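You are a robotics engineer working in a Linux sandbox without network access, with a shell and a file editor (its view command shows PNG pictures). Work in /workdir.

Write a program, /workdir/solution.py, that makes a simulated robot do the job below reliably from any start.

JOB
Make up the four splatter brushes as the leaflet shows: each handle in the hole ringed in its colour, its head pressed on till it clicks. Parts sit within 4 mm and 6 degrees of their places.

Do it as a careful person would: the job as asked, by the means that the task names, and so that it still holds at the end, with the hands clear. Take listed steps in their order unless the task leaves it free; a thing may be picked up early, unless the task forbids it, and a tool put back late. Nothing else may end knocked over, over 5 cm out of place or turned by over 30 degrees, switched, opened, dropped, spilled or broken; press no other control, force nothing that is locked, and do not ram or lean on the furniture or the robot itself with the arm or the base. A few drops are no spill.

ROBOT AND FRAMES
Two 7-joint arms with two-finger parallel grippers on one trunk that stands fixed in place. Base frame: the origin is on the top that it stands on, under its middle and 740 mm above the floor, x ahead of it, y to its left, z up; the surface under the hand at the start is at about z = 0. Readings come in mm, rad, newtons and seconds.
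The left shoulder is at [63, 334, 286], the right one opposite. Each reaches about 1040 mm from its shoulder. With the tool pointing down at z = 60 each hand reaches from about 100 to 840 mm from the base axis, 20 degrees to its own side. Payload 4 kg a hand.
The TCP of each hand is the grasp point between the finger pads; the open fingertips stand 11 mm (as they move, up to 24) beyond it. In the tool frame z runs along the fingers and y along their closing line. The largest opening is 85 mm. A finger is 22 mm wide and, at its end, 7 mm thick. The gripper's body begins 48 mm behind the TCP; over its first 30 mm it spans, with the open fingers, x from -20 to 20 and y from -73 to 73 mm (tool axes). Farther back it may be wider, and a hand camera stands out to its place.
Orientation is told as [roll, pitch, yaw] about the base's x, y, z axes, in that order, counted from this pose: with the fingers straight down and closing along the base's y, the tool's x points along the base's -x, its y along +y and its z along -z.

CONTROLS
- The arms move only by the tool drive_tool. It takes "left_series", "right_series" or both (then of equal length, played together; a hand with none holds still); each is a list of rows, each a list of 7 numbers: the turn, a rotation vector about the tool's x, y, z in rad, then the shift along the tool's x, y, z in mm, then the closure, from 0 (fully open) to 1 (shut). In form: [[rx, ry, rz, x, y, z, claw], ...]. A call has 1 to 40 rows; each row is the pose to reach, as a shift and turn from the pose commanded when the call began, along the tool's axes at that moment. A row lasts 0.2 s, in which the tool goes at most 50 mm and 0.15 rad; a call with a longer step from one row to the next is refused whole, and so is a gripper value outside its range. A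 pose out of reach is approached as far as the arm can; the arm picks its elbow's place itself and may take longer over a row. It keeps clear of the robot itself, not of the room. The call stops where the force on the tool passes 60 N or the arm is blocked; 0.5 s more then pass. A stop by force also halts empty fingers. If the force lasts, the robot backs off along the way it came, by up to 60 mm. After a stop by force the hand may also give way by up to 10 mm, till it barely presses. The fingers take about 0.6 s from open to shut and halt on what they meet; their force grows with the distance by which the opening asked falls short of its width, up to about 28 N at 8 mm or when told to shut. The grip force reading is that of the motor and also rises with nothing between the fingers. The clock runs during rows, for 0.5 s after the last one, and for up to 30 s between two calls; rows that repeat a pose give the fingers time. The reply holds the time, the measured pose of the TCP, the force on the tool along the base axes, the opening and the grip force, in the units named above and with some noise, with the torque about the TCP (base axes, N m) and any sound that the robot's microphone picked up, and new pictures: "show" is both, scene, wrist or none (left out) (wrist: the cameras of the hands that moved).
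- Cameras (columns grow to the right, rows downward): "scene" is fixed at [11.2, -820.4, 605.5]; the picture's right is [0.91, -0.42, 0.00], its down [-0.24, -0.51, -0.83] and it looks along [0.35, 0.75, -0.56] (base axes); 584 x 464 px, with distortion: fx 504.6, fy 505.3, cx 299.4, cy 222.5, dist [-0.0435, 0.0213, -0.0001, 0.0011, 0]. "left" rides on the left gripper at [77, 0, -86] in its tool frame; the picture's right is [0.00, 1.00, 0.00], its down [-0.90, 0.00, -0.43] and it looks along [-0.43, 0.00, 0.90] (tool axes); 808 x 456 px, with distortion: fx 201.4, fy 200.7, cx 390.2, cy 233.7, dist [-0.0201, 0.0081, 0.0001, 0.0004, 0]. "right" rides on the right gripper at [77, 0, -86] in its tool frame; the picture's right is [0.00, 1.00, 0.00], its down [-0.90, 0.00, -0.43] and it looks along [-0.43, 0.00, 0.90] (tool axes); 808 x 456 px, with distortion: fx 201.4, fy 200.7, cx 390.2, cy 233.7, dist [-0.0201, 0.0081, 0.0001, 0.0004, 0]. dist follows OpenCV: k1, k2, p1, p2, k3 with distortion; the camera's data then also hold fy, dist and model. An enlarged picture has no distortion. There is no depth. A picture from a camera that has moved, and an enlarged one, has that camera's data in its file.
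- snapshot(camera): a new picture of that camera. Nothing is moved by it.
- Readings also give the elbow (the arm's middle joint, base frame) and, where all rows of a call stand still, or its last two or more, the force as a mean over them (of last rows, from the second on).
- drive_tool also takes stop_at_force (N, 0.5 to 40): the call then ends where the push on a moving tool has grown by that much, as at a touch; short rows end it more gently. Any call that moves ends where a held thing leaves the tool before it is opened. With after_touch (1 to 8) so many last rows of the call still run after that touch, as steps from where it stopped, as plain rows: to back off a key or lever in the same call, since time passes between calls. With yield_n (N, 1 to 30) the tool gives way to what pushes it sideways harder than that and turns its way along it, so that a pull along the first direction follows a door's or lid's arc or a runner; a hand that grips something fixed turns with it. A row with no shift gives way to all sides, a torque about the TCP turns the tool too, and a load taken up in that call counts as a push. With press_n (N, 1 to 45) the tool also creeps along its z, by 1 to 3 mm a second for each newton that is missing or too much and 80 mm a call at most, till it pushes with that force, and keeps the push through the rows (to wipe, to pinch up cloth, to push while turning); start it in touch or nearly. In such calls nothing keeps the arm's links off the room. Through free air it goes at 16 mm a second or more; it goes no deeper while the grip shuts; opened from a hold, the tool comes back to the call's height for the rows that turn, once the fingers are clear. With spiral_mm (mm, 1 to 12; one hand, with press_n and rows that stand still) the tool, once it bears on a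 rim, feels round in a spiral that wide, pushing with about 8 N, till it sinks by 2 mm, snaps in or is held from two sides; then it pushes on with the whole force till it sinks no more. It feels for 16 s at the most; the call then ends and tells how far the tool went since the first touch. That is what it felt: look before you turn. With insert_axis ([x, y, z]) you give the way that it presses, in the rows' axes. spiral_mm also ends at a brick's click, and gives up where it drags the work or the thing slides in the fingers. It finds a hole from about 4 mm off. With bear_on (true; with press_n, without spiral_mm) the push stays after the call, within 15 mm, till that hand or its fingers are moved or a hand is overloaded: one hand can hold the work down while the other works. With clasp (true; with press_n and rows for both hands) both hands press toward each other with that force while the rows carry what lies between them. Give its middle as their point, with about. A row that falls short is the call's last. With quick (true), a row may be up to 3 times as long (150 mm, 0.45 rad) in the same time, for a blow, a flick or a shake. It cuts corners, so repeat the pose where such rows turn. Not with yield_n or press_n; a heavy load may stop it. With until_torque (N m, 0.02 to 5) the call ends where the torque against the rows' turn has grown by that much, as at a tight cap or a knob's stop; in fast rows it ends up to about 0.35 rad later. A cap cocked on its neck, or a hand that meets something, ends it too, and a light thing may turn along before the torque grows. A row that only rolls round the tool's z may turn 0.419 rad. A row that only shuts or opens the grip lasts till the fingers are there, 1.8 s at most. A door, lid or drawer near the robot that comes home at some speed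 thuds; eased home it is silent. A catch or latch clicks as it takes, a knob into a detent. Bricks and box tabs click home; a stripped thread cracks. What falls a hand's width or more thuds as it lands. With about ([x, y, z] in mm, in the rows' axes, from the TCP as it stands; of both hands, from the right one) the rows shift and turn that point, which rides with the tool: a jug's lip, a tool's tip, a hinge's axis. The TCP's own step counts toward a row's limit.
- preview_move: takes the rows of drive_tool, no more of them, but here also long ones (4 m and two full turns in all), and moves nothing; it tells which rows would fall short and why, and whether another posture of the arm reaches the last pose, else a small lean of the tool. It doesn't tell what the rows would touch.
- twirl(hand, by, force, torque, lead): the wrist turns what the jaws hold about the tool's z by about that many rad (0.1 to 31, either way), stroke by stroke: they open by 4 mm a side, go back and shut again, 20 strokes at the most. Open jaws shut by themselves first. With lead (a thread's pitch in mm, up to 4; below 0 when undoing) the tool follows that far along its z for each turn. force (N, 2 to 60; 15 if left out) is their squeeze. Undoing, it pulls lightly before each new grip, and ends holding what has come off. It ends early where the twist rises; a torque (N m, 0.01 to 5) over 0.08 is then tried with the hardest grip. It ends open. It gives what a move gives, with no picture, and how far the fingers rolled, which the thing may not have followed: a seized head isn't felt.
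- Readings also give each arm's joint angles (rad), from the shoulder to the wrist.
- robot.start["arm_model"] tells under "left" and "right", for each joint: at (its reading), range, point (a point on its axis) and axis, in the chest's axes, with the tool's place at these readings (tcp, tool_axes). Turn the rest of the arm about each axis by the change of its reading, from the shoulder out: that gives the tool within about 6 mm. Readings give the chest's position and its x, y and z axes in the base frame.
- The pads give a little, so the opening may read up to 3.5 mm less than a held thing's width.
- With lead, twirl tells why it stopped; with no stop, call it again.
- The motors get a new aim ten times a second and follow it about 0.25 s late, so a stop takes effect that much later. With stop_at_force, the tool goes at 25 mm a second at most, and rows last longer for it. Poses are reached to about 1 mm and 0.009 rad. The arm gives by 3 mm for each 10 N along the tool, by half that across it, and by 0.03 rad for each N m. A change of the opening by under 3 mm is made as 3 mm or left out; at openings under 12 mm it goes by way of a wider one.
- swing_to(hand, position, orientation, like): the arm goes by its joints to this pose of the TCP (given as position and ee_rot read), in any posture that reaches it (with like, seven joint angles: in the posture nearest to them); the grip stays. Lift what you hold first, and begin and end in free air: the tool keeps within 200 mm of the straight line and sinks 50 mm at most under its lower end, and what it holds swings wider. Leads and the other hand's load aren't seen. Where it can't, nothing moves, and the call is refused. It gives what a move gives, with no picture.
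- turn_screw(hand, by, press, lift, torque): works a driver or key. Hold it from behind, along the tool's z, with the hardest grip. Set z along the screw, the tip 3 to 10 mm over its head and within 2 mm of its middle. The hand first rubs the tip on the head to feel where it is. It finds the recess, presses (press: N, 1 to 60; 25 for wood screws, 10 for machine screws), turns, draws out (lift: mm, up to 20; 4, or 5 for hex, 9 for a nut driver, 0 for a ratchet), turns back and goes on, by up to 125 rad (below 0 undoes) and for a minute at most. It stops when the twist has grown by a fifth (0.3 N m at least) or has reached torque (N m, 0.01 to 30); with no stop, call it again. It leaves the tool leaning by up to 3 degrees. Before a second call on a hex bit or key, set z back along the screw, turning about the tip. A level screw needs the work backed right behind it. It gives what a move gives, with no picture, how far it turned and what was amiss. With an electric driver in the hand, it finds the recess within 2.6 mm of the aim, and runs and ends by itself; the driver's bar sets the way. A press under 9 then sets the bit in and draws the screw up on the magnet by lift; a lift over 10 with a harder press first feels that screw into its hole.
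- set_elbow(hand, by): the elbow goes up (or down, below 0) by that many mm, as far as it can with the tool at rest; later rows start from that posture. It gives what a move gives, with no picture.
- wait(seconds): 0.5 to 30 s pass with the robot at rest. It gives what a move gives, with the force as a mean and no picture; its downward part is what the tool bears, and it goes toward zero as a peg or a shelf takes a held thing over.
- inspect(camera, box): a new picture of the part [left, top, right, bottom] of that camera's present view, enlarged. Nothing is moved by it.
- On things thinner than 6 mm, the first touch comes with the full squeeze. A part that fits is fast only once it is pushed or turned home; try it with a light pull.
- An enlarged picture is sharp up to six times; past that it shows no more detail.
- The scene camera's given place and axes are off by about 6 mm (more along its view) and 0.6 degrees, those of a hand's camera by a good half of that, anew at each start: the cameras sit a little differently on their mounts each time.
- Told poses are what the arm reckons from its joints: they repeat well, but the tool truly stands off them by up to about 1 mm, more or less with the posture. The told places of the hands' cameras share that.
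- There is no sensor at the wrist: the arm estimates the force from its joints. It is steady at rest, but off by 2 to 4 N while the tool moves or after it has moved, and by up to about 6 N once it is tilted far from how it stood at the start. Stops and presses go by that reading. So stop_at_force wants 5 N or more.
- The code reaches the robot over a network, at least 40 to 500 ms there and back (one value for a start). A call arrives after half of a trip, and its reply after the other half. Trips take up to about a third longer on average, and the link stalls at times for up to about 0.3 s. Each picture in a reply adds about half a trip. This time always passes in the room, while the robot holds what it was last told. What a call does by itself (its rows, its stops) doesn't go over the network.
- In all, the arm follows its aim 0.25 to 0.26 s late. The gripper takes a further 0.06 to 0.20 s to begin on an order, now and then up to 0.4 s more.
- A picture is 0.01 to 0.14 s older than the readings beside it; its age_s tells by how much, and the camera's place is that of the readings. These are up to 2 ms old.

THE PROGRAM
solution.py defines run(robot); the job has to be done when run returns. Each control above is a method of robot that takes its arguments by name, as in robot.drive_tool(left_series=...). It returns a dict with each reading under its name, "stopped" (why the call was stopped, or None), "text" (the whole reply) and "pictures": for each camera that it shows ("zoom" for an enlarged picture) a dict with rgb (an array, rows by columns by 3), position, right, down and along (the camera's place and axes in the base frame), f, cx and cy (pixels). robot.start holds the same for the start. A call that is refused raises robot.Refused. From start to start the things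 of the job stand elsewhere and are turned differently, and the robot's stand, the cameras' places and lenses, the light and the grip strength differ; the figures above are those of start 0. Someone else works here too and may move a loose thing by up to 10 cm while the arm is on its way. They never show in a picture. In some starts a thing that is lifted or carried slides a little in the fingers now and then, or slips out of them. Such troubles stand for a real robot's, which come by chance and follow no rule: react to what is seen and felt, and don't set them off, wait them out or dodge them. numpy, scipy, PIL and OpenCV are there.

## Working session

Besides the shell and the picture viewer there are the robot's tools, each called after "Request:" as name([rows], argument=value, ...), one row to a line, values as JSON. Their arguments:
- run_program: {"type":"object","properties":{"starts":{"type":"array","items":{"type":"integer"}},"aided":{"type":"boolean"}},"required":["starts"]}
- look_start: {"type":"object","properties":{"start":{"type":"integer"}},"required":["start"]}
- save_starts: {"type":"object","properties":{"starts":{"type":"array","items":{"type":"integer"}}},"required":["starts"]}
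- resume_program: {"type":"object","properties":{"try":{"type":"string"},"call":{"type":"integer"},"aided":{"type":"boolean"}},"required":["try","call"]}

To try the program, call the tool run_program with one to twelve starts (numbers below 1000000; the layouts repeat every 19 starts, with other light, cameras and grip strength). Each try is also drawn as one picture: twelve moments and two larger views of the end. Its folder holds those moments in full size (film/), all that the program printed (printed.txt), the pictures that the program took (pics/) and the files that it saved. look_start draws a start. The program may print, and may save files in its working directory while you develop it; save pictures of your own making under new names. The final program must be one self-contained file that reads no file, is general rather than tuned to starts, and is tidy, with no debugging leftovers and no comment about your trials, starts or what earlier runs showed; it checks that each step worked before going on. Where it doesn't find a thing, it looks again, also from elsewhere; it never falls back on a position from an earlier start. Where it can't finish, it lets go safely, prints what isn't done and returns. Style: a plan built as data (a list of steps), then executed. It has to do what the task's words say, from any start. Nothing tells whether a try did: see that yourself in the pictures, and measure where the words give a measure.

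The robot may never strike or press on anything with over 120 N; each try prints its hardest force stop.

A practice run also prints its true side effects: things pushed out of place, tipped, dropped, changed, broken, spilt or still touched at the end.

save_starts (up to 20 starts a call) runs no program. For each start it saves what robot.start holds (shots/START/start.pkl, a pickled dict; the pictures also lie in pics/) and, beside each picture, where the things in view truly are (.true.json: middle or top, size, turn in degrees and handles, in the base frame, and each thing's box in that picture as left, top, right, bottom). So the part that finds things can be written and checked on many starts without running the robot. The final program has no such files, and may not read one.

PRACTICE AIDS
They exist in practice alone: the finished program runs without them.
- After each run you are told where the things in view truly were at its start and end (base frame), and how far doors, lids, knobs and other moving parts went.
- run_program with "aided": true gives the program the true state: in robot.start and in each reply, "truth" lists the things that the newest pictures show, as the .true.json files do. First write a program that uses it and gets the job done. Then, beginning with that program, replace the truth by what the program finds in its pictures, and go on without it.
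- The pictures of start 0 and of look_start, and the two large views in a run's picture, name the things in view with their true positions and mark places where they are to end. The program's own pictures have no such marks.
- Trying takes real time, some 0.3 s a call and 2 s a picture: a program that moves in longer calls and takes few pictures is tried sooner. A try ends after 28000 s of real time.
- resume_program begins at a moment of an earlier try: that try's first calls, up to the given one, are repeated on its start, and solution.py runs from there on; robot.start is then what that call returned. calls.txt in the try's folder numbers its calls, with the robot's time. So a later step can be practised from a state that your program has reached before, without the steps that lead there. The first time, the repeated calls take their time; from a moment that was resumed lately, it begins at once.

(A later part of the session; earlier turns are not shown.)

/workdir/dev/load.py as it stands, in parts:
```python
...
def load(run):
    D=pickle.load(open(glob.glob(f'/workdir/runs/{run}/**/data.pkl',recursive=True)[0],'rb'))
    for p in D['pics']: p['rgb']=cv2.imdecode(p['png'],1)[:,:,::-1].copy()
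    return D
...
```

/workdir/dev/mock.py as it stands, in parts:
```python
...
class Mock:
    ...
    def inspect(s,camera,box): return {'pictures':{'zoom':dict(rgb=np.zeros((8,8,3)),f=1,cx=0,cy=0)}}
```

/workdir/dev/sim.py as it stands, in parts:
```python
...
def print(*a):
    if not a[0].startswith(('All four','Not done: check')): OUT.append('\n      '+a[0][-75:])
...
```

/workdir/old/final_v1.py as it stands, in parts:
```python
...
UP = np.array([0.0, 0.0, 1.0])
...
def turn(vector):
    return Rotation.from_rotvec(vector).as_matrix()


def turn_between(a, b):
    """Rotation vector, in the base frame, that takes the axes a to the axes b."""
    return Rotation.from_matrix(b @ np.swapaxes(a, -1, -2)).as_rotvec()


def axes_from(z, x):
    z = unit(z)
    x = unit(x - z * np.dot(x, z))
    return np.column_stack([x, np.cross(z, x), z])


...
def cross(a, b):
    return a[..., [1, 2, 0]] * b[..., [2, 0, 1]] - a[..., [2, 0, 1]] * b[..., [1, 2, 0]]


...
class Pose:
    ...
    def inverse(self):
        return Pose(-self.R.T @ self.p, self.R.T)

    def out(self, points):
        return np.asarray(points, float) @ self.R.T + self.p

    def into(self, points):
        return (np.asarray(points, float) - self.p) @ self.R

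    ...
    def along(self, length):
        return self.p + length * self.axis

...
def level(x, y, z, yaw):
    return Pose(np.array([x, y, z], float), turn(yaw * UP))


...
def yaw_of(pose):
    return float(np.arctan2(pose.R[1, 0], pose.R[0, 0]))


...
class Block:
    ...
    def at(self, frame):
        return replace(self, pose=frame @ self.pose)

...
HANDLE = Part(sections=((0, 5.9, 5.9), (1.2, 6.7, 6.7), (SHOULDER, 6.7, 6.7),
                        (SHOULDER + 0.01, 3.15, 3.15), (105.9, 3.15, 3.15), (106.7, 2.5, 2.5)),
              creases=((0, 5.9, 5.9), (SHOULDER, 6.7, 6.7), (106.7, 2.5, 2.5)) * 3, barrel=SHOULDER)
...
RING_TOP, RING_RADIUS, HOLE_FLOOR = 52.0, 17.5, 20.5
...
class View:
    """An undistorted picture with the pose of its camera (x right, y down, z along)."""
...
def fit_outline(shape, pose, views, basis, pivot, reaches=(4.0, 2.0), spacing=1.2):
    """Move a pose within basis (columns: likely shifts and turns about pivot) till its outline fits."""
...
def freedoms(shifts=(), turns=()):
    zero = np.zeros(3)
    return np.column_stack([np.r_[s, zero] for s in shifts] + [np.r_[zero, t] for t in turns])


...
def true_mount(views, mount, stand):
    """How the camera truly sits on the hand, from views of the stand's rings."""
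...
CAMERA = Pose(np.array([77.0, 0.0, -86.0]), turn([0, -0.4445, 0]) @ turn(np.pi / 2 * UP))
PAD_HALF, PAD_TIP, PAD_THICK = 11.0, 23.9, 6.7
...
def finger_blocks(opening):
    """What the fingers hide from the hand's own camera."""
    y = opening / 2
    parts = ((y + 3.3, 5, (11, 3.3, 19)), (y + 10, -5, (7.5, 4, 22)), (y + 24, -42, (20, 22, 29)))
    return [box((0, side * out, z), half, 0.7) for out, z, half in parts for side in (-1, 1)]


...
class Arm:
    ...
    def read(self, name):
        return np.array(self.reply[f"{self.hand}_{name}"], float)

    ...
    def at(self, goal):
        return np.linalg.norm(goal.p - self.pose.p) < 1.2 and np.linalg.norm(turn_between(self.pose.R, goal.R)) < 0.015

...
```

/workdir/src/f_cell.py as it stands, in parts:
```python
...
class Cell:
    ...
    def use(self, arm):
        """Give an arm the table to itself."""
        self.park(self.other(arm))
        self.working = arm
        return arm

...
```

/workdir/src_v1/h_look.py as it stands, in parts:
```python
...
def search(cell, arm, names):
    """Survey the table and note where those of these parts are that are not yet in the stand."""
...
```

```bash
cd /workdir && cat > dev/t38.py <<'P'
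import json,sys
from PIL import Image
exec(open('/workdir/old/final_v1.py').read())
np.set_printoptions(precision=2,suppress=True,linewidth=200)
def view(n,mount,width=85,run='045_start210'):
    j=json.load(open(f'runs/{run}/pics/{n:03d}_zoom.json')); j['rgb']=np.array(Image.open(f'runs/{run}/pics/{n:03d}_zoom.png').convert('RGB'))
    R=Rotation.from_matrix(np.column_stack([j['right'],j['down'],j['along']])).as_matrix()
    tool=Pose(np.array(j['position']),R)@CAMERA.inverse()
    return View(j,tool@mount,tool,[b.at(tool) for b in finger_blocks(width)])
vs=[view(n,CAMERA) for n in (14,17,20,22,26)]
mount,stand=true_mount(vs,CAMERA,level(200,101,0,np.radians(126)))
print(mount.p,np.degrees(turn_between(CAMERA.R,mount.R)),stand.p,np.degrees(yaw_of(stand)), stand.out([90,0,0]))
for n in (215,217,221,225,245,249,253):
    v=view(n,mount,13.7); tool=v.tool
    hole=stand.out([90,0,HOLE_FLOOR])
    base=Pose(hole+58*UP,axes_from(UP,tool.R[:,1]))
    before=tool.inverse()@base
    pivot=before.along(before.into([0,0,PAD_TIP-10])[2])
    (x,y,z),along=tool.R.T,tool.R@before.axis
    print(n,'tool',tool.p,'pivot',pivot,'pivot along',before.into(pivot))
    for sw in np.arange(-0.2,0.21,0.05):
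        spin=turn([0,sw,0]); slip=Pose(pivot-spin@pivot,spin)
        basis=freedoms([2.0*along,0.3*y,0.8*cross(along,y)],[0.01*x,0.001*y,0.01*z])
        p,f=fit_outline(HANDLE,tool@slip@before,[v],basis,tool.out(pivot),(4,2))
        basis=freedoms([2.0*along,0.3*y,0.8*cross(along,y)],[0.01*x,0.05*y,0.01*z])
        p2,f2=fit_outline(HANDLE,tool@slip@before,[v],basis,tool.out(pivot),(4,2))
        print('   %.2f fixed %.3f'%(sw,f),p.p-base.p,' free %.3f'%f2,p2.p-base.p,'sw %.3f'%(turn_between(base.R,p2.R)@y))
P
python dev/t38.py
```

```text
[ 74.43  -0.4  -89.27] [ 0.29 -0.18  0.03] [199.88 100.42  -0.03] 125.64245609475446 [147.43 173.56  -0.03]
215 tool [166.67 179.43 141.61] pivot [-5.64  0.59 21.11] pivot along [ 0.   -0.   54.58]
   -0.20 fixed 0.430 [-10.74  -2.35   0.41]  free 0.554 [-4.8  -0.8  -0.75] sw -0.099
   -0.15 fixed 0.443 [-6.42 -1.23 -0.81]  free 0.555 [-4.56 -0.74 -0.71] sw -0.090
   -0.10 fixed 0.553 [-4.82 -0.8  -0.76]  free 0.554 [-4.28 -0.67 -0.65] sw -0.079
   -0.05 fixed 0.553 [-3.43 -0.48 -0.47]  free 0.551 [-3.95 -0.6  -0.58] sw -0.067
   -0.00 fixed 0.528 [-1.65 -0.19 -0.06]  free 0.552 [-3.57 -0.51 -0.5 ] sw -0.054
   0.05 fixed 0.458 [0.64 0.26 0.47]  free 0.548 [-3.03 -0.4  -0.38] sw -0.038
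   0.10 fixed 0.401 [5.13 1.29 0.52]  free 0.540 [-2.12 -0.28 -0.18] sw -0.012
   0.15 fixed 0.401 [7.81 1.94 1.38]  free 0.471 [0.54 0.26 0.49] sw 0.050
   0.20 fixed 0.403 [10.49  2.59  2.45]  free 0.402 [9.31 2.31 1.95] sw 0.178
217 tool [166.2  179.37 142.87] pivot [-6.09  0.69 20.8 ] pivot along [-0.  -0.  55.2]
   -0.20 fixed 0.392 [-10.65  -2.06   0.79]  free 0.566 [-1.64  0.3  -0.86] sw -0.044
   -0.15 fixed 0.427 [-8.19 -1.42  0.1 ]  free 0.570 [-1.43  0.35 -0.81] sw -0.036
   -0.10 fixed 0.462 [-5.74 -0.78 -0.33]  free 0.572 [-1.21  0.41 -0.76] sw -0.027
   -0.05 fixed 0.562 [-1.78  0.26 -0.9 ]  free 0.572 [-0.95  0.47 -0.69] sw -0.018
   -0.00 fixed 0.566 [-0.46  0.59 -0.55]  free 0.569 [-0.66  0.54 -0.6 ] sw -0.007
   0.05 fixed 0.548 [ 1.23  0.82 -0.08]  free 0.569 [-0.32  0.62 -0.51] sw 0.005
   0.10 fixed 0.470 [3.33 1.25 0.58]  free 0.563 [ 0.29  0.64 -0.36] sw 0.024
   0.15 fixed 0.388 [7.77 2.23 0.88]  free 0.552 [ 1.04  0.79 -0.14] sw 0.045
   0.20 fixed 0.399 [10.5   2.9   1.82]  free 0.491 [2.76 1.14 0.4 ] sw 0.088
221 tool [166.3  178.65 143.31] pivot [-6.1  -0.01 20.74] pivot along [-0.   -0.   55.58]
   -0.20 fixed 0.327 [-10.38  -3.61   2.05]  free 0.388 [-7.22 -2.78  1.13] sw -0.142
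   -0.15 fixed 0.384 [-7.63 -2.9   1.23]  free 0.631 [ 0.2  -0.63  0.19] sw -0.015
   -0.10 fixed 0.503 [-4.82 -2.1  -2.29]  free 0.634 [ 0.48 -0.55  0.28] sw -0.005
   -0.05 fixed 0.568 [-0.94 -0.97 -0.22]  free 0.635 [ 0.78 -0.46  0.38] sw 0.005
   -0.00 fixed 0.635 [ 0.63 -0.51  0.33]  free 0.640 [ 1.14 -0.35  0.5 ] sw 0.018
   0.05 fixed 0.618 [ 2.19 -0.04  0.86]  free 0.627 [ 1.56 -0.23  0.64] sw 0.031
   0.10 fixed 0.574 [4.08 0.56 1.54]  free 0.621 [ 2.09 -0.07  0.82] sw 0.047
   0.15 fixed 0.519 [6.35 1.39 2.36]  free 0.605 [2.75 0.12 1.05] sw 0.066
   0.20 fixed 0.451 [9.17 2.41 3.29]  free 0.586 [3.6  0.42 1.36] sw 0.088
225 tool [166.92 179.09 142.37] pivot [-6.24  0.26 21.26] pivot along [-0.   -0.   54.91]
   -0.20 fixed 0.319 [-10.24  -3.1    1.6 ]  free 0.589 [-0.25 -0.6  -0.16] sw -0.026
   -0.15 fixed 0.352 [-7.64 -2.48  0.9 ]  free 0.604 [ 0.12 -0.48 -0.03] sw -0.015
   -0.10 fixed 0.378 [-5.17 -1.84  0.44]  free 0.609 [ 0.49 -0.37  0.09] sw -0.003
   -0.05 fixed 0.544 [-1.09 -0.77 -0.46]  free 0.607 [ 0.93 -0.27  0.23] sw 0.010
   -0.00 fixed 0.606 [ 0.6  -0.34  0.13]  free 0.608 [ 1.41 -0.13  0.39] sw 0.024
   0.05 fixed 0.596 [2.35 0.14 0.71]  free 0.598 [2.01 0.04 0.59] sw 0.041
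   0.10 fixed 0.565 [4.38 0.79 1.42]  free 0.592 [2.7  0.26 0.83] sw 0.060
   0.15 fixed 0.520 [6.74 1.66 2.28]  free 0.576 [3.72 0.58 1.19] sw 0.085
   0.20 fixed 0.504 [9.36 2.6  3.32]  free 0.544 [5.45 1.15 1.81] sw 0.124
245 tool [167.23 178.98 141.15] pivot [-6.12  0.29 21.45] pivot along [ 0.   -0.   53.94]
   -0.20 fixed 0.358 [-10.26  -2.55   0.77]  free 0.625 [-1.1   0.29 -0.84] sw -0.038
   -0.15 fixed 0.396 [-7.85 -1.78  0.16]  free 0.645 [-0.67  0.41 -0.7 ] sw -0.026
   -0.10 fixed 0.512 [-5.11 -0.87 -2.62]  free 0.639 [-0.25  0.53 -0.57] sw -0.014
   -0.05 fixed 0.610 [-1.45  0.19 -0.96]  free 0.635 [ 0.22  0.66 -0.43] sw 0.000
   -0.00 fixed 0.634 [ 0.21  0.65 -0.44]  free 0.625 [ 0.76  0.81 -0.25] sw 0.016
   0.05 fixed 0.621 [2.02 1.17 0.18]  free 0.627 [ 1.43  1.   -0.02] sw 0.034
   0.10 fixed 0.590 [4.17 1.76 0.92]  free 0.616 [2.31 1.25 0.28] sw 0.057
   0.15 fixed 0.533 [6.71 2.33 1.81]  free 0.601 [3.55 1.59 0.71] sw 0.086
   0.20 fixed 0.502 [9.37 3.49 2.85]  free 0.565 [5.53 2.1  1.41] sw 0.128
249 tool [167.29 178.07 140.97] pivot [-5.95 -0.78 21.32] pivot along [ 0.   0.  53.8]
   -0.20 fixed 0.239 [-10.21  -3.69   0.7 ]  free 0.609 [-1.   -1.8  -0.94] sw -0.048
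   -0.15 fixed 0.279 [-7.66 -3.15  0.08]  free 0.628 [-0.59 -1.67 -0.82] sw -0.035
   -0.10 fixed 0.472 [-3.24 -2.44 -1.74]  free 0.625 [-0.15 -1.56 -0.69] sw -0.021
   -0.05 fixed 0.601 [-1.06 -1.81 -0.96]  free 0.630 [ 0.33 -1.42 -0.54] sw -0.006
   -0.00 fixed 0.631 [ 0.55 -1.36 -0.47]  free 0.629 [ 0.89 -1.26 -0.36] sw 0.010
   0.05 fixed 0.631 [ 2.37 -0.8   0.14]  free 0.638 [ 1.55 -1.05 -0.14] sw 0.028
   0.10 fixed 0.599 [ 4.5  -0.13  0.89]  free 0.631 [ 2.4  -0.79  0.15] sw 0.051
   0.15 fixed 0.525 [6.94 0.82 1.76]  free 0.621 [ 3.59 -0.42  0.57] sw 0.080
   0.20 fixed 0.504 [9.67 1.77 2.79]  free 0.520 [8.36 1.3  2.33] sw 0.178
253 tool [166.97 178.06 140.66] pivot [-5.52 -0.67 21.05] pivot along [ 0.    0.   53.69]
   -0.20 fixed 0.314 [-9.74 -3.58  0.35]  free 0.566 [-2.97 -1.54 -1.09] sw -0.077
   -0.15 fixed 0.439 [-7.   -2.81 -2.66]  free 0.595 [-2.35 -1.36 -0.89] sw -0.060
   -0.10 fixed 0.537 [-3.83 -1.81 -1.36]  free 0.608 [-1.89 -1.22 -0.76] sw -0.046
   -0.05 fixed 0.608 [-2.01 -1.26 -0.8 ]  free 0.602 [-1.34 -1.07 -0.6 ] sw -0.029
   -0.00 fixed 0.607 [-0.34 -0.77 -0.3 ]  free 0.605 [-0.75 -0.89 -0.43] sw -0.012
   0.05 fixed 0.609 [ 1.59 -0.18  0.33]  free 0.610 [-0.03 -0.67 -0.2 ] sw 0.009
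   0.10 fixed 0.587 [3.82 0.5  1.08]  free 0.614 [ 0.94 -0.38  0.12] sw 0.034
   0.15 fixed 0.547 [6.36 1.36 1.95]  free 0.606 [2.28 0.03 0.56] sw 0.066
   0.20 fixed 0.516 [9.19 2.41 2.98]  free 0.569 [5.   0.88 1.48] sw 0.124
```

```bash
cd /workdir && cat > solution.py <<'P'
def run(robot):
    r = robot.inspect(camera="right", box=[200, 100, 600, 400])
    print({k: v for k, v in robot.start.items() if k in ("right_position", "right_ee_rot", "right_grip_width")})
    for t in r["truth"]:
        if "yellow" in t["name"]:
            print(t)
P
```

```text
(no output)
```

Request:
resume_program(try="045_start210", call=174, aided=true)

```text
start 210: the program ran to its end; ended at 527 s after 1 calls; force stops 0; side effects: handle yellow is still touched; picture: runs/048_start210/film.png
truly, at the start (base frame, mm): brush stand middle [200.0, 101.0, 26.0], turned 126.0 degrees; red brush handle middle [292.0, 386.0, 25.0], turned 158.0 degrees; blue brush handle middle [196.0, 425.0, 25.0], turned 158.0 degrees; black brush handle middle [341.0, 367.0, 25.0], turned 158.0 degrees; yellow brush handle middle [244.0, 406.0, 25.0], turned 158.0 degrees; flat brush head middle [198.0, -88.0, 10.0], turned -152.0 degrees; stencil brush head middle [252.0, -232.0, 17.0], turned -57.0 degrees; fan brush head middle [200.0, -174.0, 13.0], turned -39.0 degrees; round brush head middle [414.0, -214.0, 7.0], turned -168.0 degrees; brush leaflet middle [549.0, 13.0, 133.0], turned -88.0 degrees; handle board middle [267.0, 396.0, 13.0], turned -112.0 degrees; brush head board middle [285.0, -182.0, 9.0], turned -98.0 degrees
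truly, at the end (base frame, mm): brush stand middle [200.0, 101.0, 26.0], turned 126.0 degrees; red brush handle middle [252.0, 28.0, 74.0], turned -128.0 degrees; blue brush handle middle [217.0, 77.0, 74.0], turned -151.0 degrees; black brush handle middle [182.0, 125.0, 74.0], turned -150.0 degrees; yellow brush handle middle [147.0, 175.0, 133.0], turned -150.0 degrees; flat brush head middle [198.0, -88.0, 10.0], turned -152.0 degrees; fan brush head middle [200.0, -174.0, 13.0], turned -39.0 degrees; round brush head middle [414.0, -214.0, 7.0], turned -168.0 degrees; handle board middle [269.0, 395.0, 13.0], turned -112.0 degrees; brush head board middle [285.0, -182.0, 9.0], turned -98.0 degrees; brush leaflet middle [549.0, 13.0, 133.0], turned -88.0 degrees
{'right_position': [166.5, 179.9, 141.5], 'right_ee_rot': [0.001, -0.909, -2.878], 'right_grip_width': 14.0}
{'name': 'yellow brush handle', 'centre': [147.0, 175.0, 133.0], 'size': [14.0, 14.0, 107.0], 'yaw': -150.0, 'tilt': 0, 'foot_top_z': [79.0, 186.0]}
```

Request:
resume_program(try="045_start210", call=178, aided=true)

```text
start 210: the program ran to its end; ended at 530 s after 1 calls; force stops 0; side effects: handle yellow is still touched; picture: runs/049_start210/film.png
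truly, at the start (base frame, mm): brush stand middle [200.0, 101.0, 26.0], turned 126.0 degrees; red brush handle middle [292.0, 386.0, 25.0], turned 158.0 degrees; blue brush handle middle [196.0, 425.0, 25.0], turned 158.0 degrees; black brush handle middle [341.0, 367.0, 25.0], turned 158.0 degrees; yellow brush handle middle [244.0, 406.0, 25.0], turned 158.0 degrees; flat brush head middle [198.0, -88.0, 10.0], turned -152.0 degrees; stencil brush head middle [252.0, -232.0, 17.0], turned -57.0 degrees; fan brush head middle [200.0, -174.0, 13.0], turned -39.0 degrees; round brush head middle [414.0, -214.0, 7.0], turned -168.0 degrees; brush leaflet middle [549.0, 13.0, 133.0], turned -88.0 degrees; handle board middle [267.0, 396.0, 13.0], turned -112.0 degrees; brush head board middle [285.0, -182.0, 9.0], turned -98.0 degrees
truly, at the end (base frame, mm): brush stand middle [200.0, 101.0, 26.0], turned 126.0 degrees; red brush handle middle [252.0, 28.0, 74.0], turned -128.0 degrees; blue brush handle middle [217.0, 77.0, 74.0], turned -151.0 degrees; black brush handle middle [182.0, 125.0, 74.0], turned -150.0 degrees; yellow brush handle middle [147.0, 175.0, 114.0], turned -150.0 degrees; flat brush head middle [198.0, -88.0, 10.0], turned -152.0 degrees; fan brush head middle [200.0, -174.0, 13.0], turned -39.0 degrees; handle board middle [269.0, 395.0, 13.0], turned -112.0 degrees; brush head board middle [285.0, -182.0, 9.0], turned -98.0 degrees; brush leaflet middle [549.0, 13.0, 133.0], turned -88.0 degrees
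{'right_position': [166.2, 179.6, 124.9], 'right_ee_rot': [-0.006, -0.843, -2.873], 'right_grip_width': 14.0}
{'name': 'yellow brush handle', 'centre': [147.0, 175.0, 114.0], 'size': [14.0, 14.0, 107.0], 'yaw': -150.0, 'tilt': 4, 'foot_top_z': [60.0, 168.0]}
```

Request:
resume_program(try="045_start210", call=182, aided=true)

```text
start 210: the program ran to its end; ended at 536 s after 1 calls; force stops 0; side effects: handle yellow is still touched; picture: runs/050_start210/film.png
truly, at the start (base frame, mm): brush stand middle [200.0, 101.0, 26.0], turned 126.0 degrees; red brush handle middle [292.0, 386.0, 25.0], turned 158.0 degrees; blue brush handle middle [196.0, 425.0, 25.0], turned 158.0 degrees; black brush handle middle [341.0, 367.0, 25.0], turned 158.0 degrees; yellow brush handle middle [244.0, 406.0, 25.0], turned 158.0 degrees; flat brush head middle [198.0, -88.0, 10.0], turned -152.0 degrees; stencil brush head middle [252.0, -232.0, 17.0], turned -57.0 degrees; fan brush head middle [200.0, -174.0, 13.0], turned -39.0 degrees; round brush head middle [414.0, -214.0, 7.0], turned -168.0 degrees; brush leaflet middle [549.0, 13.0, 133.0], turned -88.0 degrees; handle board middle [267.0, 396.0, 13.0], turned -112.0 degrees; brush head board middle [285.0, -182.0, 9.0], turned -98.0 degrees
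truly, at the end (base frame, mm): brush stand middle [200.0, 101.0, 26.0], turned 126.0 degrees; red brush handle middle [252.0, 28.0, 74.0], turned -128.0 degrees; blue brush handle middle [217.0, 77.0, 74.0], turned -151.0 degrees; black brush handle middle [182.0, 126.0, 74.0], turned -150.0 degrees; yellow brush handle middle [147.0, 174.0, 116.0], turned -151.0 degrees; flat brush head middle [198.0, -88.0, 10.0], turned -152.0 degrees; fan brush head middle [200.0, -174.0, 13.0], turned -39.0 degrees; handle board middle [269.0, 395.0, 13.0], turned -112.0 degrees; brush head board middle [285.0, -182.0, 9.0], turned -98.0 degrees; brush leaflet middle [549.0, 13.0, 133.0], turned -88.0 degrees
{'right_position': [166.4, 179.1, 124.7], 'right_ee_rot': [-0.016, -0.871, -2.864], 'right_grip_width': 13.7}
{'name': 'yellow brush handle', 'centre': [147.0, 174.0, 116.0], 'size': [14.0, 14.0, 107.0], 'yaw': -151.0, 'tilt': 5, 'foot_top_z': [62.0, 170.0]}
```

```bash
cd /workdir && bash dev/final.sh
```

```text
undefined set()
1780 lines; over 120: 0 max 120
```

```bash
cd /workdir && ls runs/*/log.txt runs/*/*/log.txt 2>/dev/null | wc -l; ls runs/044_start114; grep -h -E "gauge (red|blue|black|yellow)" $(find runs -name log.txt | grep -E "runs/0(3[0-9]|4[0-4])") | grep true | python -c "
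import sys,re,numpy as np
rows=[]
for l in sys.stdin:
    m=re.search(r'gauge (\w+) \[([^\]]*)\].* tilt ([\d.]+) yaw .*err \[([^\]]*)\] true tilt (\d+)',l)
    v=list(map(float,m[2].split())); rows.append([*v,float(m[3]),int(m[5]),*map(float,m[4].split())])
R=np.array(rows); print(len(R))
U=R[R[:,5]<45]
print(len(U))
import collections
print('true tilt',sorted(collections.Counter(U[:,6]).items()))
print('est tilt', sorted(collections.Counter(np.round(U[:,5])).items()))
np.set_printoptions(precision=2,suppress=True,linewidth=200)
print(U[(U[:,6]>=2)|(U[:,5]>=2)])
"
```

```text
34
calls.txt
data.pkl
film
film.png
log.txt
pics
printed.txt
solution.pyTraceback (most recent call last):
  File "<string>", line 7, in <module>
    R=np.array(rows); print(len(R))
ValueError: setting an array element with a sequence. The requested array has an inhomogeneous shape after 1 dimensions. The detected shape was (144,) + inhomogeneous part.
```

```bash
cd /workdir && grep -H -E "gauge (red|blue|black|yellow)" $(find runs -name log.txt | grep -E "runs/0(3[0-9]|4[0-4])") | grep true | python -c "
import sys,re,numpy as np
rows=[];L=[]
for l in sys.stdin:
    m=re.search(r'gauge (\w+) \[([^\]]*)\].* tilt ([\d.]+) yaw .*err \[([^\]]*)\] true tilt (\d+)',l)
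    v=list(map(float,m[2].split()))
    if len(v)!=5: continue
    rows.append([*v,float(m[3]),int(m[5]),*map(float,m[4].split())]); L.append(l.strip())
R=np.array(rows); print(len(R))
U=R[R[:,5]<45]
print(len(U))
import collections
print('true tilt',sorted(collections.Counter(U[:,6]).items()))
print('est tilt', sorted(collections.Counter(np.round(U[:,5])).items()))
np.set_printoptions(precision=2,suppress=True,linewidth=200)
for r,l in zip(R,L):
    if r[5]<45 and (r[6]>=2 or r[5]>=1.5 or np.abs(r[1:4]).max()>2): print(l[5:])
"; find runs -name log.txt | sort | tr '\n' ' '
```

```text
100
99
true tilt [(np.float64(0.0), 29), (np.float64(1.0), 52), (np.float64(2.0), 8), (np.float64(3.0), 7), (np.float64(4.0), 2), (np.float64(7.0), 1)]
est tilt [(np.float64(0.0), 35), (np.float64(1.0), 31), (np.float64(2.0), 21), (np.float64(3.0), 4), (np.float64(4.0), 4), (np.float64(5.0), 3), (np.float64(6.0), 1)]
036_start58/log.txt:[102 p26 332s] gauge blue [ 0.65 -3.78 -0.11  5.28 -5.38] at [218.2  76.2 131.4] tilt 5.2 yaw 79.9 err [ 0.2  0.2 -1.6] true tilt 2 yaw -17.0
036_start58/log.txt:[104 p27 335s] gauge blue [ 0.68  0.05 -0.01 -0.09  0.21] at [215.7  77.5 131.5] tilt 0.2 yaw 79.6 err [-0.3 -0.5 -1.5] true tilt 3 yaw -17.0
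036_start58/log.txt:[138 p34 441s] gauge black [ 0.73 -2.12 -0.05  2.49 -2.66] at [181.8 125.6 132.2] tilt 2.5 yaw -54.6 err [-0.2 -0.4 -0.8] true tilt 0 yaw -151.0
036_start58/log.txt:[140 p35 443s] gauge black [0.74 0.03 0.05 0.05 0.09] at [182.1 124.7 132.8] tilt 0.3 yaw -54.6 err [ 0.1 -0.3 -0.2] true tilt 3 yaw -151.0
036_start58/log.txt:[177 p42 562s] gauge yellow [ 0.51 -2.88  0.36  2.53 -3.17] at [146.2 173.6 131.4] tilt 3.2 yaw -54.5 err [ 0.2 -0.4 -1.6] true tilt 1 yaw -149.0
036_start58/log.txt:[179 p43 564s] gauge yellow [0.57 0.07 0.03 0.   0.28] at [147.3 174.5 132. ] tilt 0.5 yaw -54.5 err [-0.7  0.5 -1. ] true tilt 2 yaw -149.0
037_start65/log.txt:[151 p40 399s] gauge yellow [ 0.78 -1.8   0.23  2.8  -2.61] at [184.3 -42.9 130.9] tilt 2.5 yaw 134.1 err [ 0.3  0.1 -0.1] true tilt 1 yaw 34.0
037_start70/log.txt:[65 p19 192s] gauge red [ 0.74 -1.91 -0.07  4.01 -3.11] at [ 220.3 -195.3  131.1] tilt 3.2 yaw -38.4 err [-0.7 -0.3 -0.9] true tilt 0 yaw -134.0
037_start70/log.txt:[67 p20 193s] gauge red [ 0.76  0.12  0.05 -0.5   0.74] at [ 221.6 -194.   131.5] tilt 1.0 yaw -38.4 err [-0.4  0.  -1.5] true tilt 4 yaw -134.0
037_start70/log.txt:[71 p21 198s] gauge red [ 0.71  2.73 -0.19 -6.86  7.56] at [ 219.7 -196.1  132.9] tilt 6.4 yaw -38.1 err [-0.3 -1.1 -0.1] true tilt 7 yaw -135.0
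037_start70/log.txt:[114 p29 304s] gauge blue [ 0.79 -3.14  0.08  4.49 -4.44] at [ 271.7 -166.4  130.8] tilt 4.6 yaw -38.4 err [-0.3  0.6 -1.2] true tilt 2 yaw -139.0
037_start70/log.txt:[116 p30 306s] gauge blue [ 0.82 -0.02  0.09  0.    0.11] at [ 273.6 -165.7  132. ] tilt 0.3 yaw -37.9 err [-0.4  0.3 -1. ] true tilt 3 yaw -138.0
037_start72/log.txt:[82 p29 226s] gauge red [ 0.88 -0.7   0.26  2.48 -1.92] at [365.   91.6 131.2] tilt 2.0 yaw -33.7 err [ 0.  -0.4  0.2] true tilt 1 yaw -134.0
037_start72/log.txt:[135 p42 377s] gauge blue [ 0.81 -1.14  0.24  1.27 -1.42] at [315.7  59.1 131.8] tilt 1.6 yaw 123.9 err [-0.3  0.1 -0.2] true tilt 0 yaw 26.0
036_start68/log.txt:[58 p19 164s] gauge red [ 0.69 -1.64  0.12  2.41 -1.97] at [ 401.7 -100.9  132.7] tilt 2.0 yaw 6.8 err [ 0.7 -0.9 -0.3] true tilt 0 yaw -90.0
036_start68/log.txt:[159 p40 448s] gauge yellow [ 0.67 -2.18  0.12  4.22 -3.53] at [ 222.1 -121.3  131.8] tilt 3.8 yaw -15.4 err [ 0.1 -1.3 -1.2] true tilt 1 yaw -112.0
036_start68/log.txt:[161 p41 450s] gauge yellow [ 0.73  0.06 -0.05 -0.14  0.23] at [ 223.1 -120.3  132.4] tilt 0.4 yaw -15.5 err [ 0.1 -1.3 -0.6] true tilt 3 yaw -112.0
044_start117/log.txt:[165 p44 516s] gauge yellow [ 0.64 -1.38 -0.08  1.84 -1.84] at [230.4  37.6 131. ] tilt 1.8 yaw 148.0 err [0.4 0.6 0. ] true tilt 0 yaw 53.0
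037_start71/log.txt:[62 p19 154s] gauge red [ 0.63 -0.97 -0.06  1.54 -1.48] at [337.1  61.8 131.3] tilt 1.5 yaw -25.0 err [-1.9 -0.2 -0.7] true tilt 0 yaw -122.0
037_start71/log.txt:[100 p26 245s] gauge blue [ 0.69 -1.5   0.34  3.66 -2.82] at [311.5   8.8 131.6] tilt 2.8 yaw -159.7 err [-1.5  1.8  0.6] true tilt 1 yaw 107.0
037_start71/log.txt:[102 p27 246s] gauge blue [ 0.72 -0.11  0.03  0.22 -0.23] at [312.    8.1 133.2] tilt 0.6 yaw -159.6 err [-1.   1.1  0.2] true tilt 2 yaw 107.0
037_start74/log.txt:[59 p19 167s] gauge red [ 0.73 -2.21 -0.09  4.14 -3.52] at [394.9 -17.1 131.4] tilt 3.8 yaw -8.2 err [-0.1 -0.1 -0.6] true tilt 1 yaw -103.0
037_start74/log.txt:[61 p20 168s] gauge red [ 0.73  0.15  0.03 -0.37  0.66] at [393.9 -16.2 132. ] tilt 0.8 yaw -8.3 err [-1.1 -0.2 -1. ] true tilt 4 yaw -103.0
037_start74/log.txt:[126 p35 350s] gauge black [ 0.71 -1.82  0.16  2.06 -2.2 ] at [ 379.3 -134.8  132.1] tilt 2.1 yaw 81.5 err [ 0.3 -0.8  0.1] true tilt 0 yaw -18.0
037_start74/log.txt:[164 p42 473s] gauge yellow [ 0.77 -2.75 -0.52  3.23 -3.49] at [ 370.3 -193.4  131.2] tilt 3.5 yaw 81.8 err [ 0.3 -0.4  0.2] true tilt 1 yaw -13.0
037_start74/log.txt:[166 p43 474s] gauge yellow [ 0.76 -0.08 -0.    0.06  0.06] at [ 369.5 -194.2  132.2] tilt 0.3 yaw 81.8 err [-0.5 -0.2  0.2] true tilt 2 yaw -13.0
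036_start62/log.txt:[93 p26 246s] gauge blue [ 0.73 -1.01 -0.38  1.68 -1.5 ] at [199.6   9.9 131.2] tilt 1.6 yaw -64.3 err [-0.4 -0.1  0.2] true tilt 1 yaw -161.0
036_start62/log.txt:[154 p40 403s] gauge yellow [ 0.74 -1.68 -0.13  2.74 -2.55] at [307.2  61.1 131.6] tilt 2.5 yaw -41.6 err [-0.8  0.1 -0.4] true tilt 0 yaw -141.0
036_start62/log.txt:[156 p41 404s] gauge yellow [ 0.75  0.01 -0.04 -0.07  0.13] at [307.3  60.9 132.5] tilt 0.3 yaw -41.5 err [-0.7 -0.1 -0.5] true tilt 3 yaw -141.0
044_start118/log.txt:[62 p20 215s] gauge red [ 0.79 -1.59 -0.36  2.23 -2.04] at [318.5 -24.2 131.8] tilt 2.1 yaw 106.1 err [ 0.5 -0.2 -1.2] true tilt 0 yaw 11.0
044_start118/log.txt:[125 p36 400s] gauge black [ 0.78 -3.01 -0.04  4.04 -4.17] at [409.6  50.3 131.4] tilt 4.0 yaw -28.7 err [0.6 0.3 0.4] true tilt 1 yaw -130.0
044_start118/log.txt:[127 p37 402s] gauge black [ 0.81  0.03  0.02 -0.01  0.15] at [410.8  50.4 132.4] tilt 0.4 yaw -28.7 err [ 0.8  0.4 -0.6] true tilt 3 yaw -130.0
044_start118/log.txt:[157 p45 487s] gauge yellow [ 0.76 -1.28 -0.22  1.89 -1.75] at [457.8  88.5 131.5] tilt 1.7 yaw -6.0 err [ 0.8 -0.5 -0.5] true tilt 0 yaw -107.0
037_start73/log.txt:[59 p19 160s] gauge red [ 0.85 -0.91 -0.27  1.59 -1.44] at [340.    8.4 131.8] tilt 1.5 yaw -44.6 err [-1.  -0.6 -0.2] true tilt 0 yaw -139.0
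037_start73/log.txt:[88 p26 240s] gauge blue [ 0.81 -1.5  -0.06  4.1  -3.28] at [385.  -32.7 130.4] tilt 3.2 yaw 135.2 err [-0.   0.3  0.4] true tilt 1 yaw 36.0
037_start73/log.txt:[90 p27 242s] gauge blue [ 0.77  0.16 -0.02 -0.15  0.31] at [385.3 -33.6 132.2] tilt 0.3 yaw 135.1 err [ 0.3  0.4 -0.8] true tilt 2 yaw 36.0
037_start73/log.txt:[121 p34 324s] gauge black [ 0.8  -1.2  -0.19  7.34 -5.39] at [425.3 -76.8 128.1] tilt 5.4 yaw -44.6 err [ 0.3  0.2 -0.9] true tilt 2 yaw -145.0
037_start73/log.txt:[123 p35 326s] gauge black [0.83 0.03 0.01 0.04 0.13] at [425.4 -75.6 132.8] tilt 0.2 yaw -44.4 err [ 0.4  0.4 -0.2] true tilt 3 yaw -145.0
044_start114/log.txt:[101 p28 319s] gauge blue [ 0.79 -1.23 -0.14  1.46 -1.62] at [ 352.9 -123.8  131.8] tilt 1.5 yaw 76.7 err [-0.1  0.2 -0.2] true tilt 0 yaw -20.0
044_start114/log.txt:[141 p36 447s] gauge black [ 0.83 -1.49  0.06  1.64 -1.95] at [365.9 -65.5 132.3] tilt 1.9 yaw -35.3 err [-0.1  0.5  0.3] true tilt 0 yaw -133.0
044_start114/log.txt:[175 p44 534s] gauge yellow [ 0.83 -1.4  -0.15  1.77 -1.9 ] at [378.8  -7.  131.3] tilt 2.0 yaw -35.4 err [-0.2  1.  -0.7] true tilt 0 yaw -130.0
038_start80/log.txt:[93 p27 249s] gauge red [ 0.84 -1.28  0.58  1.87 -1.76] at [317.3 -23.9 132.2] tilt 1.7 yaw -28.7 err [-0.7  0.1  0.2] true tilt 1 yaw -131.0
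038_start80/log.txt:[233 p64 657s] gauge black [ 0.74 -1.26 -0.07  2.39 -1.99] at [410.3  50.8 132.1] tilt 2.0 yaw -6.3 err [-0.7 -0.2  0.1] true tilt 0 yaw 73.0
038_start91/log.txt:[91 p27 247s] gauge red [ 0.75 -1.5   0.2   2.58 -2.15] at [365.1  91.7 132. ] tilt 2.2 yaw -33.6 err [-0.9 -0.3 -1. ] true tilt 0 yaw -157.0
038_start91/log.txt:[210 p59 596s] gauge black [ 0.73 -2.12 -0.34  2.05 -2.42] at [267.3  26.2 132. ] tilt 2.3 yaw 123.8 err [-0.7  0.2  0. ] true tilt 1 yaw -45.0
038_start91/log.txt:[212 p60 597s] gauge black [ 0.79  0.18 -0.06 -0.16  0.35] at [266.3  26.1 132.3] tilt 0.4 yaw 123.7 err [ 0.3  0.1 -0.7] true tilt 2 yaw -45.0
038_start91/log.txt:[246 p68 690s] gauge yellow [ 0.84 -1.73  0.06  1.8  -2.04] at [216.4  -8.  131.6] tilt 1.9 yaw 168.9 err [-0.6 -0.  -0.4] true tilt 1 yaw 69.0
runs/030_start0/log.txt runs/030_start1/log.txt runs/030_start2/log.txt runs/030_start3/log.txt runs/031_start2/log.txt runs/032_start2/log.txt runs/033_start2/log.txt runs/034_start1/log.txt runs/034_start10/log.txt runs/034_start12/log.txt runs/034_start2/log.txt runs/034_start7/log.txt runs/034_start9/log.txt runs/036_start58/log.txt runs/036_start62/log.txt runs/036_start63/log.txt runs/036_start65/log.txt runs/036_start68/log.txt runs/036_start9/log.txt runs/037_start65/log.txt runs/037_start70/log.txt runs/037_start71/log.txt runs/037_start72/log.txt runs/037_start73/log.txt runs/037_start74/log.txt runs/037_start75/log.txt runs/038_start76/log.txt runs/038_start80/log.txt runs/038_start91/log.txt runs/044_start114/log.txt runs/044_start116/log.txt runs/044_start117/log.txt runs/044_start118/log.txt runs/046_start210/log.txt 
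```

```bash
cd /workdir && cat dev/ov.py; cat > dev/t39.py <<'P'
__name__='x'
import sys,glob,pickle
exec(open('/workdir/dev/ov.py').read())
import matplotlib; matplotlib.use('Agg')
P
python -c "import matplotlib" 
```

```text
exec(open("/workdir/dev/common.py").read())
def loadr(r):
    D=pickle.load(open(glob.glob(f'/workdir/runs/{r}*/data.pkl')[0],'rb'))
    class L(dict):
        def __missing__(s,k):
            p=dict(D['pics'][k]); p['rgb']=cv2.imdecode(p['png'],1)[:,:,::-1]
            s[k]=View(p,Pose(*p['camera']),Pose(*p['tool']),[b.at(Pose(*p['tool'])) for b in finger_blocks(p['w'])]); return s[k]
    D['V']=L(); return D
if __name__=='__main__':
    D=loadr(sys.argv[1]); ims=[]
    for k in map(int,sys.argv[4:]):
        v=D['V'][k]; im=bgr(v)
        for n in D['notes']:
            if n['pic']==k and n['tag'] in('gauge','ring','spigot','pregrasp','examine','spot','upright','check'): draw(v,SHAPES[n['name']],Pose(*n['pose']),col=(0,255,0),im=im)
        cv2.putText(im,str(k),(3,18),0,.7,(0,255,255),2); ims.append(im)
    mont(ims,int(sys.argv[2]),int(sys.argv[3]),'/workdir/view/m.png')Traceback (most recent call last):
  File "<string>", line 1, in <module>
    import matplotlib
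ModuleNotFoundError: No module named 'matplotlib'
```

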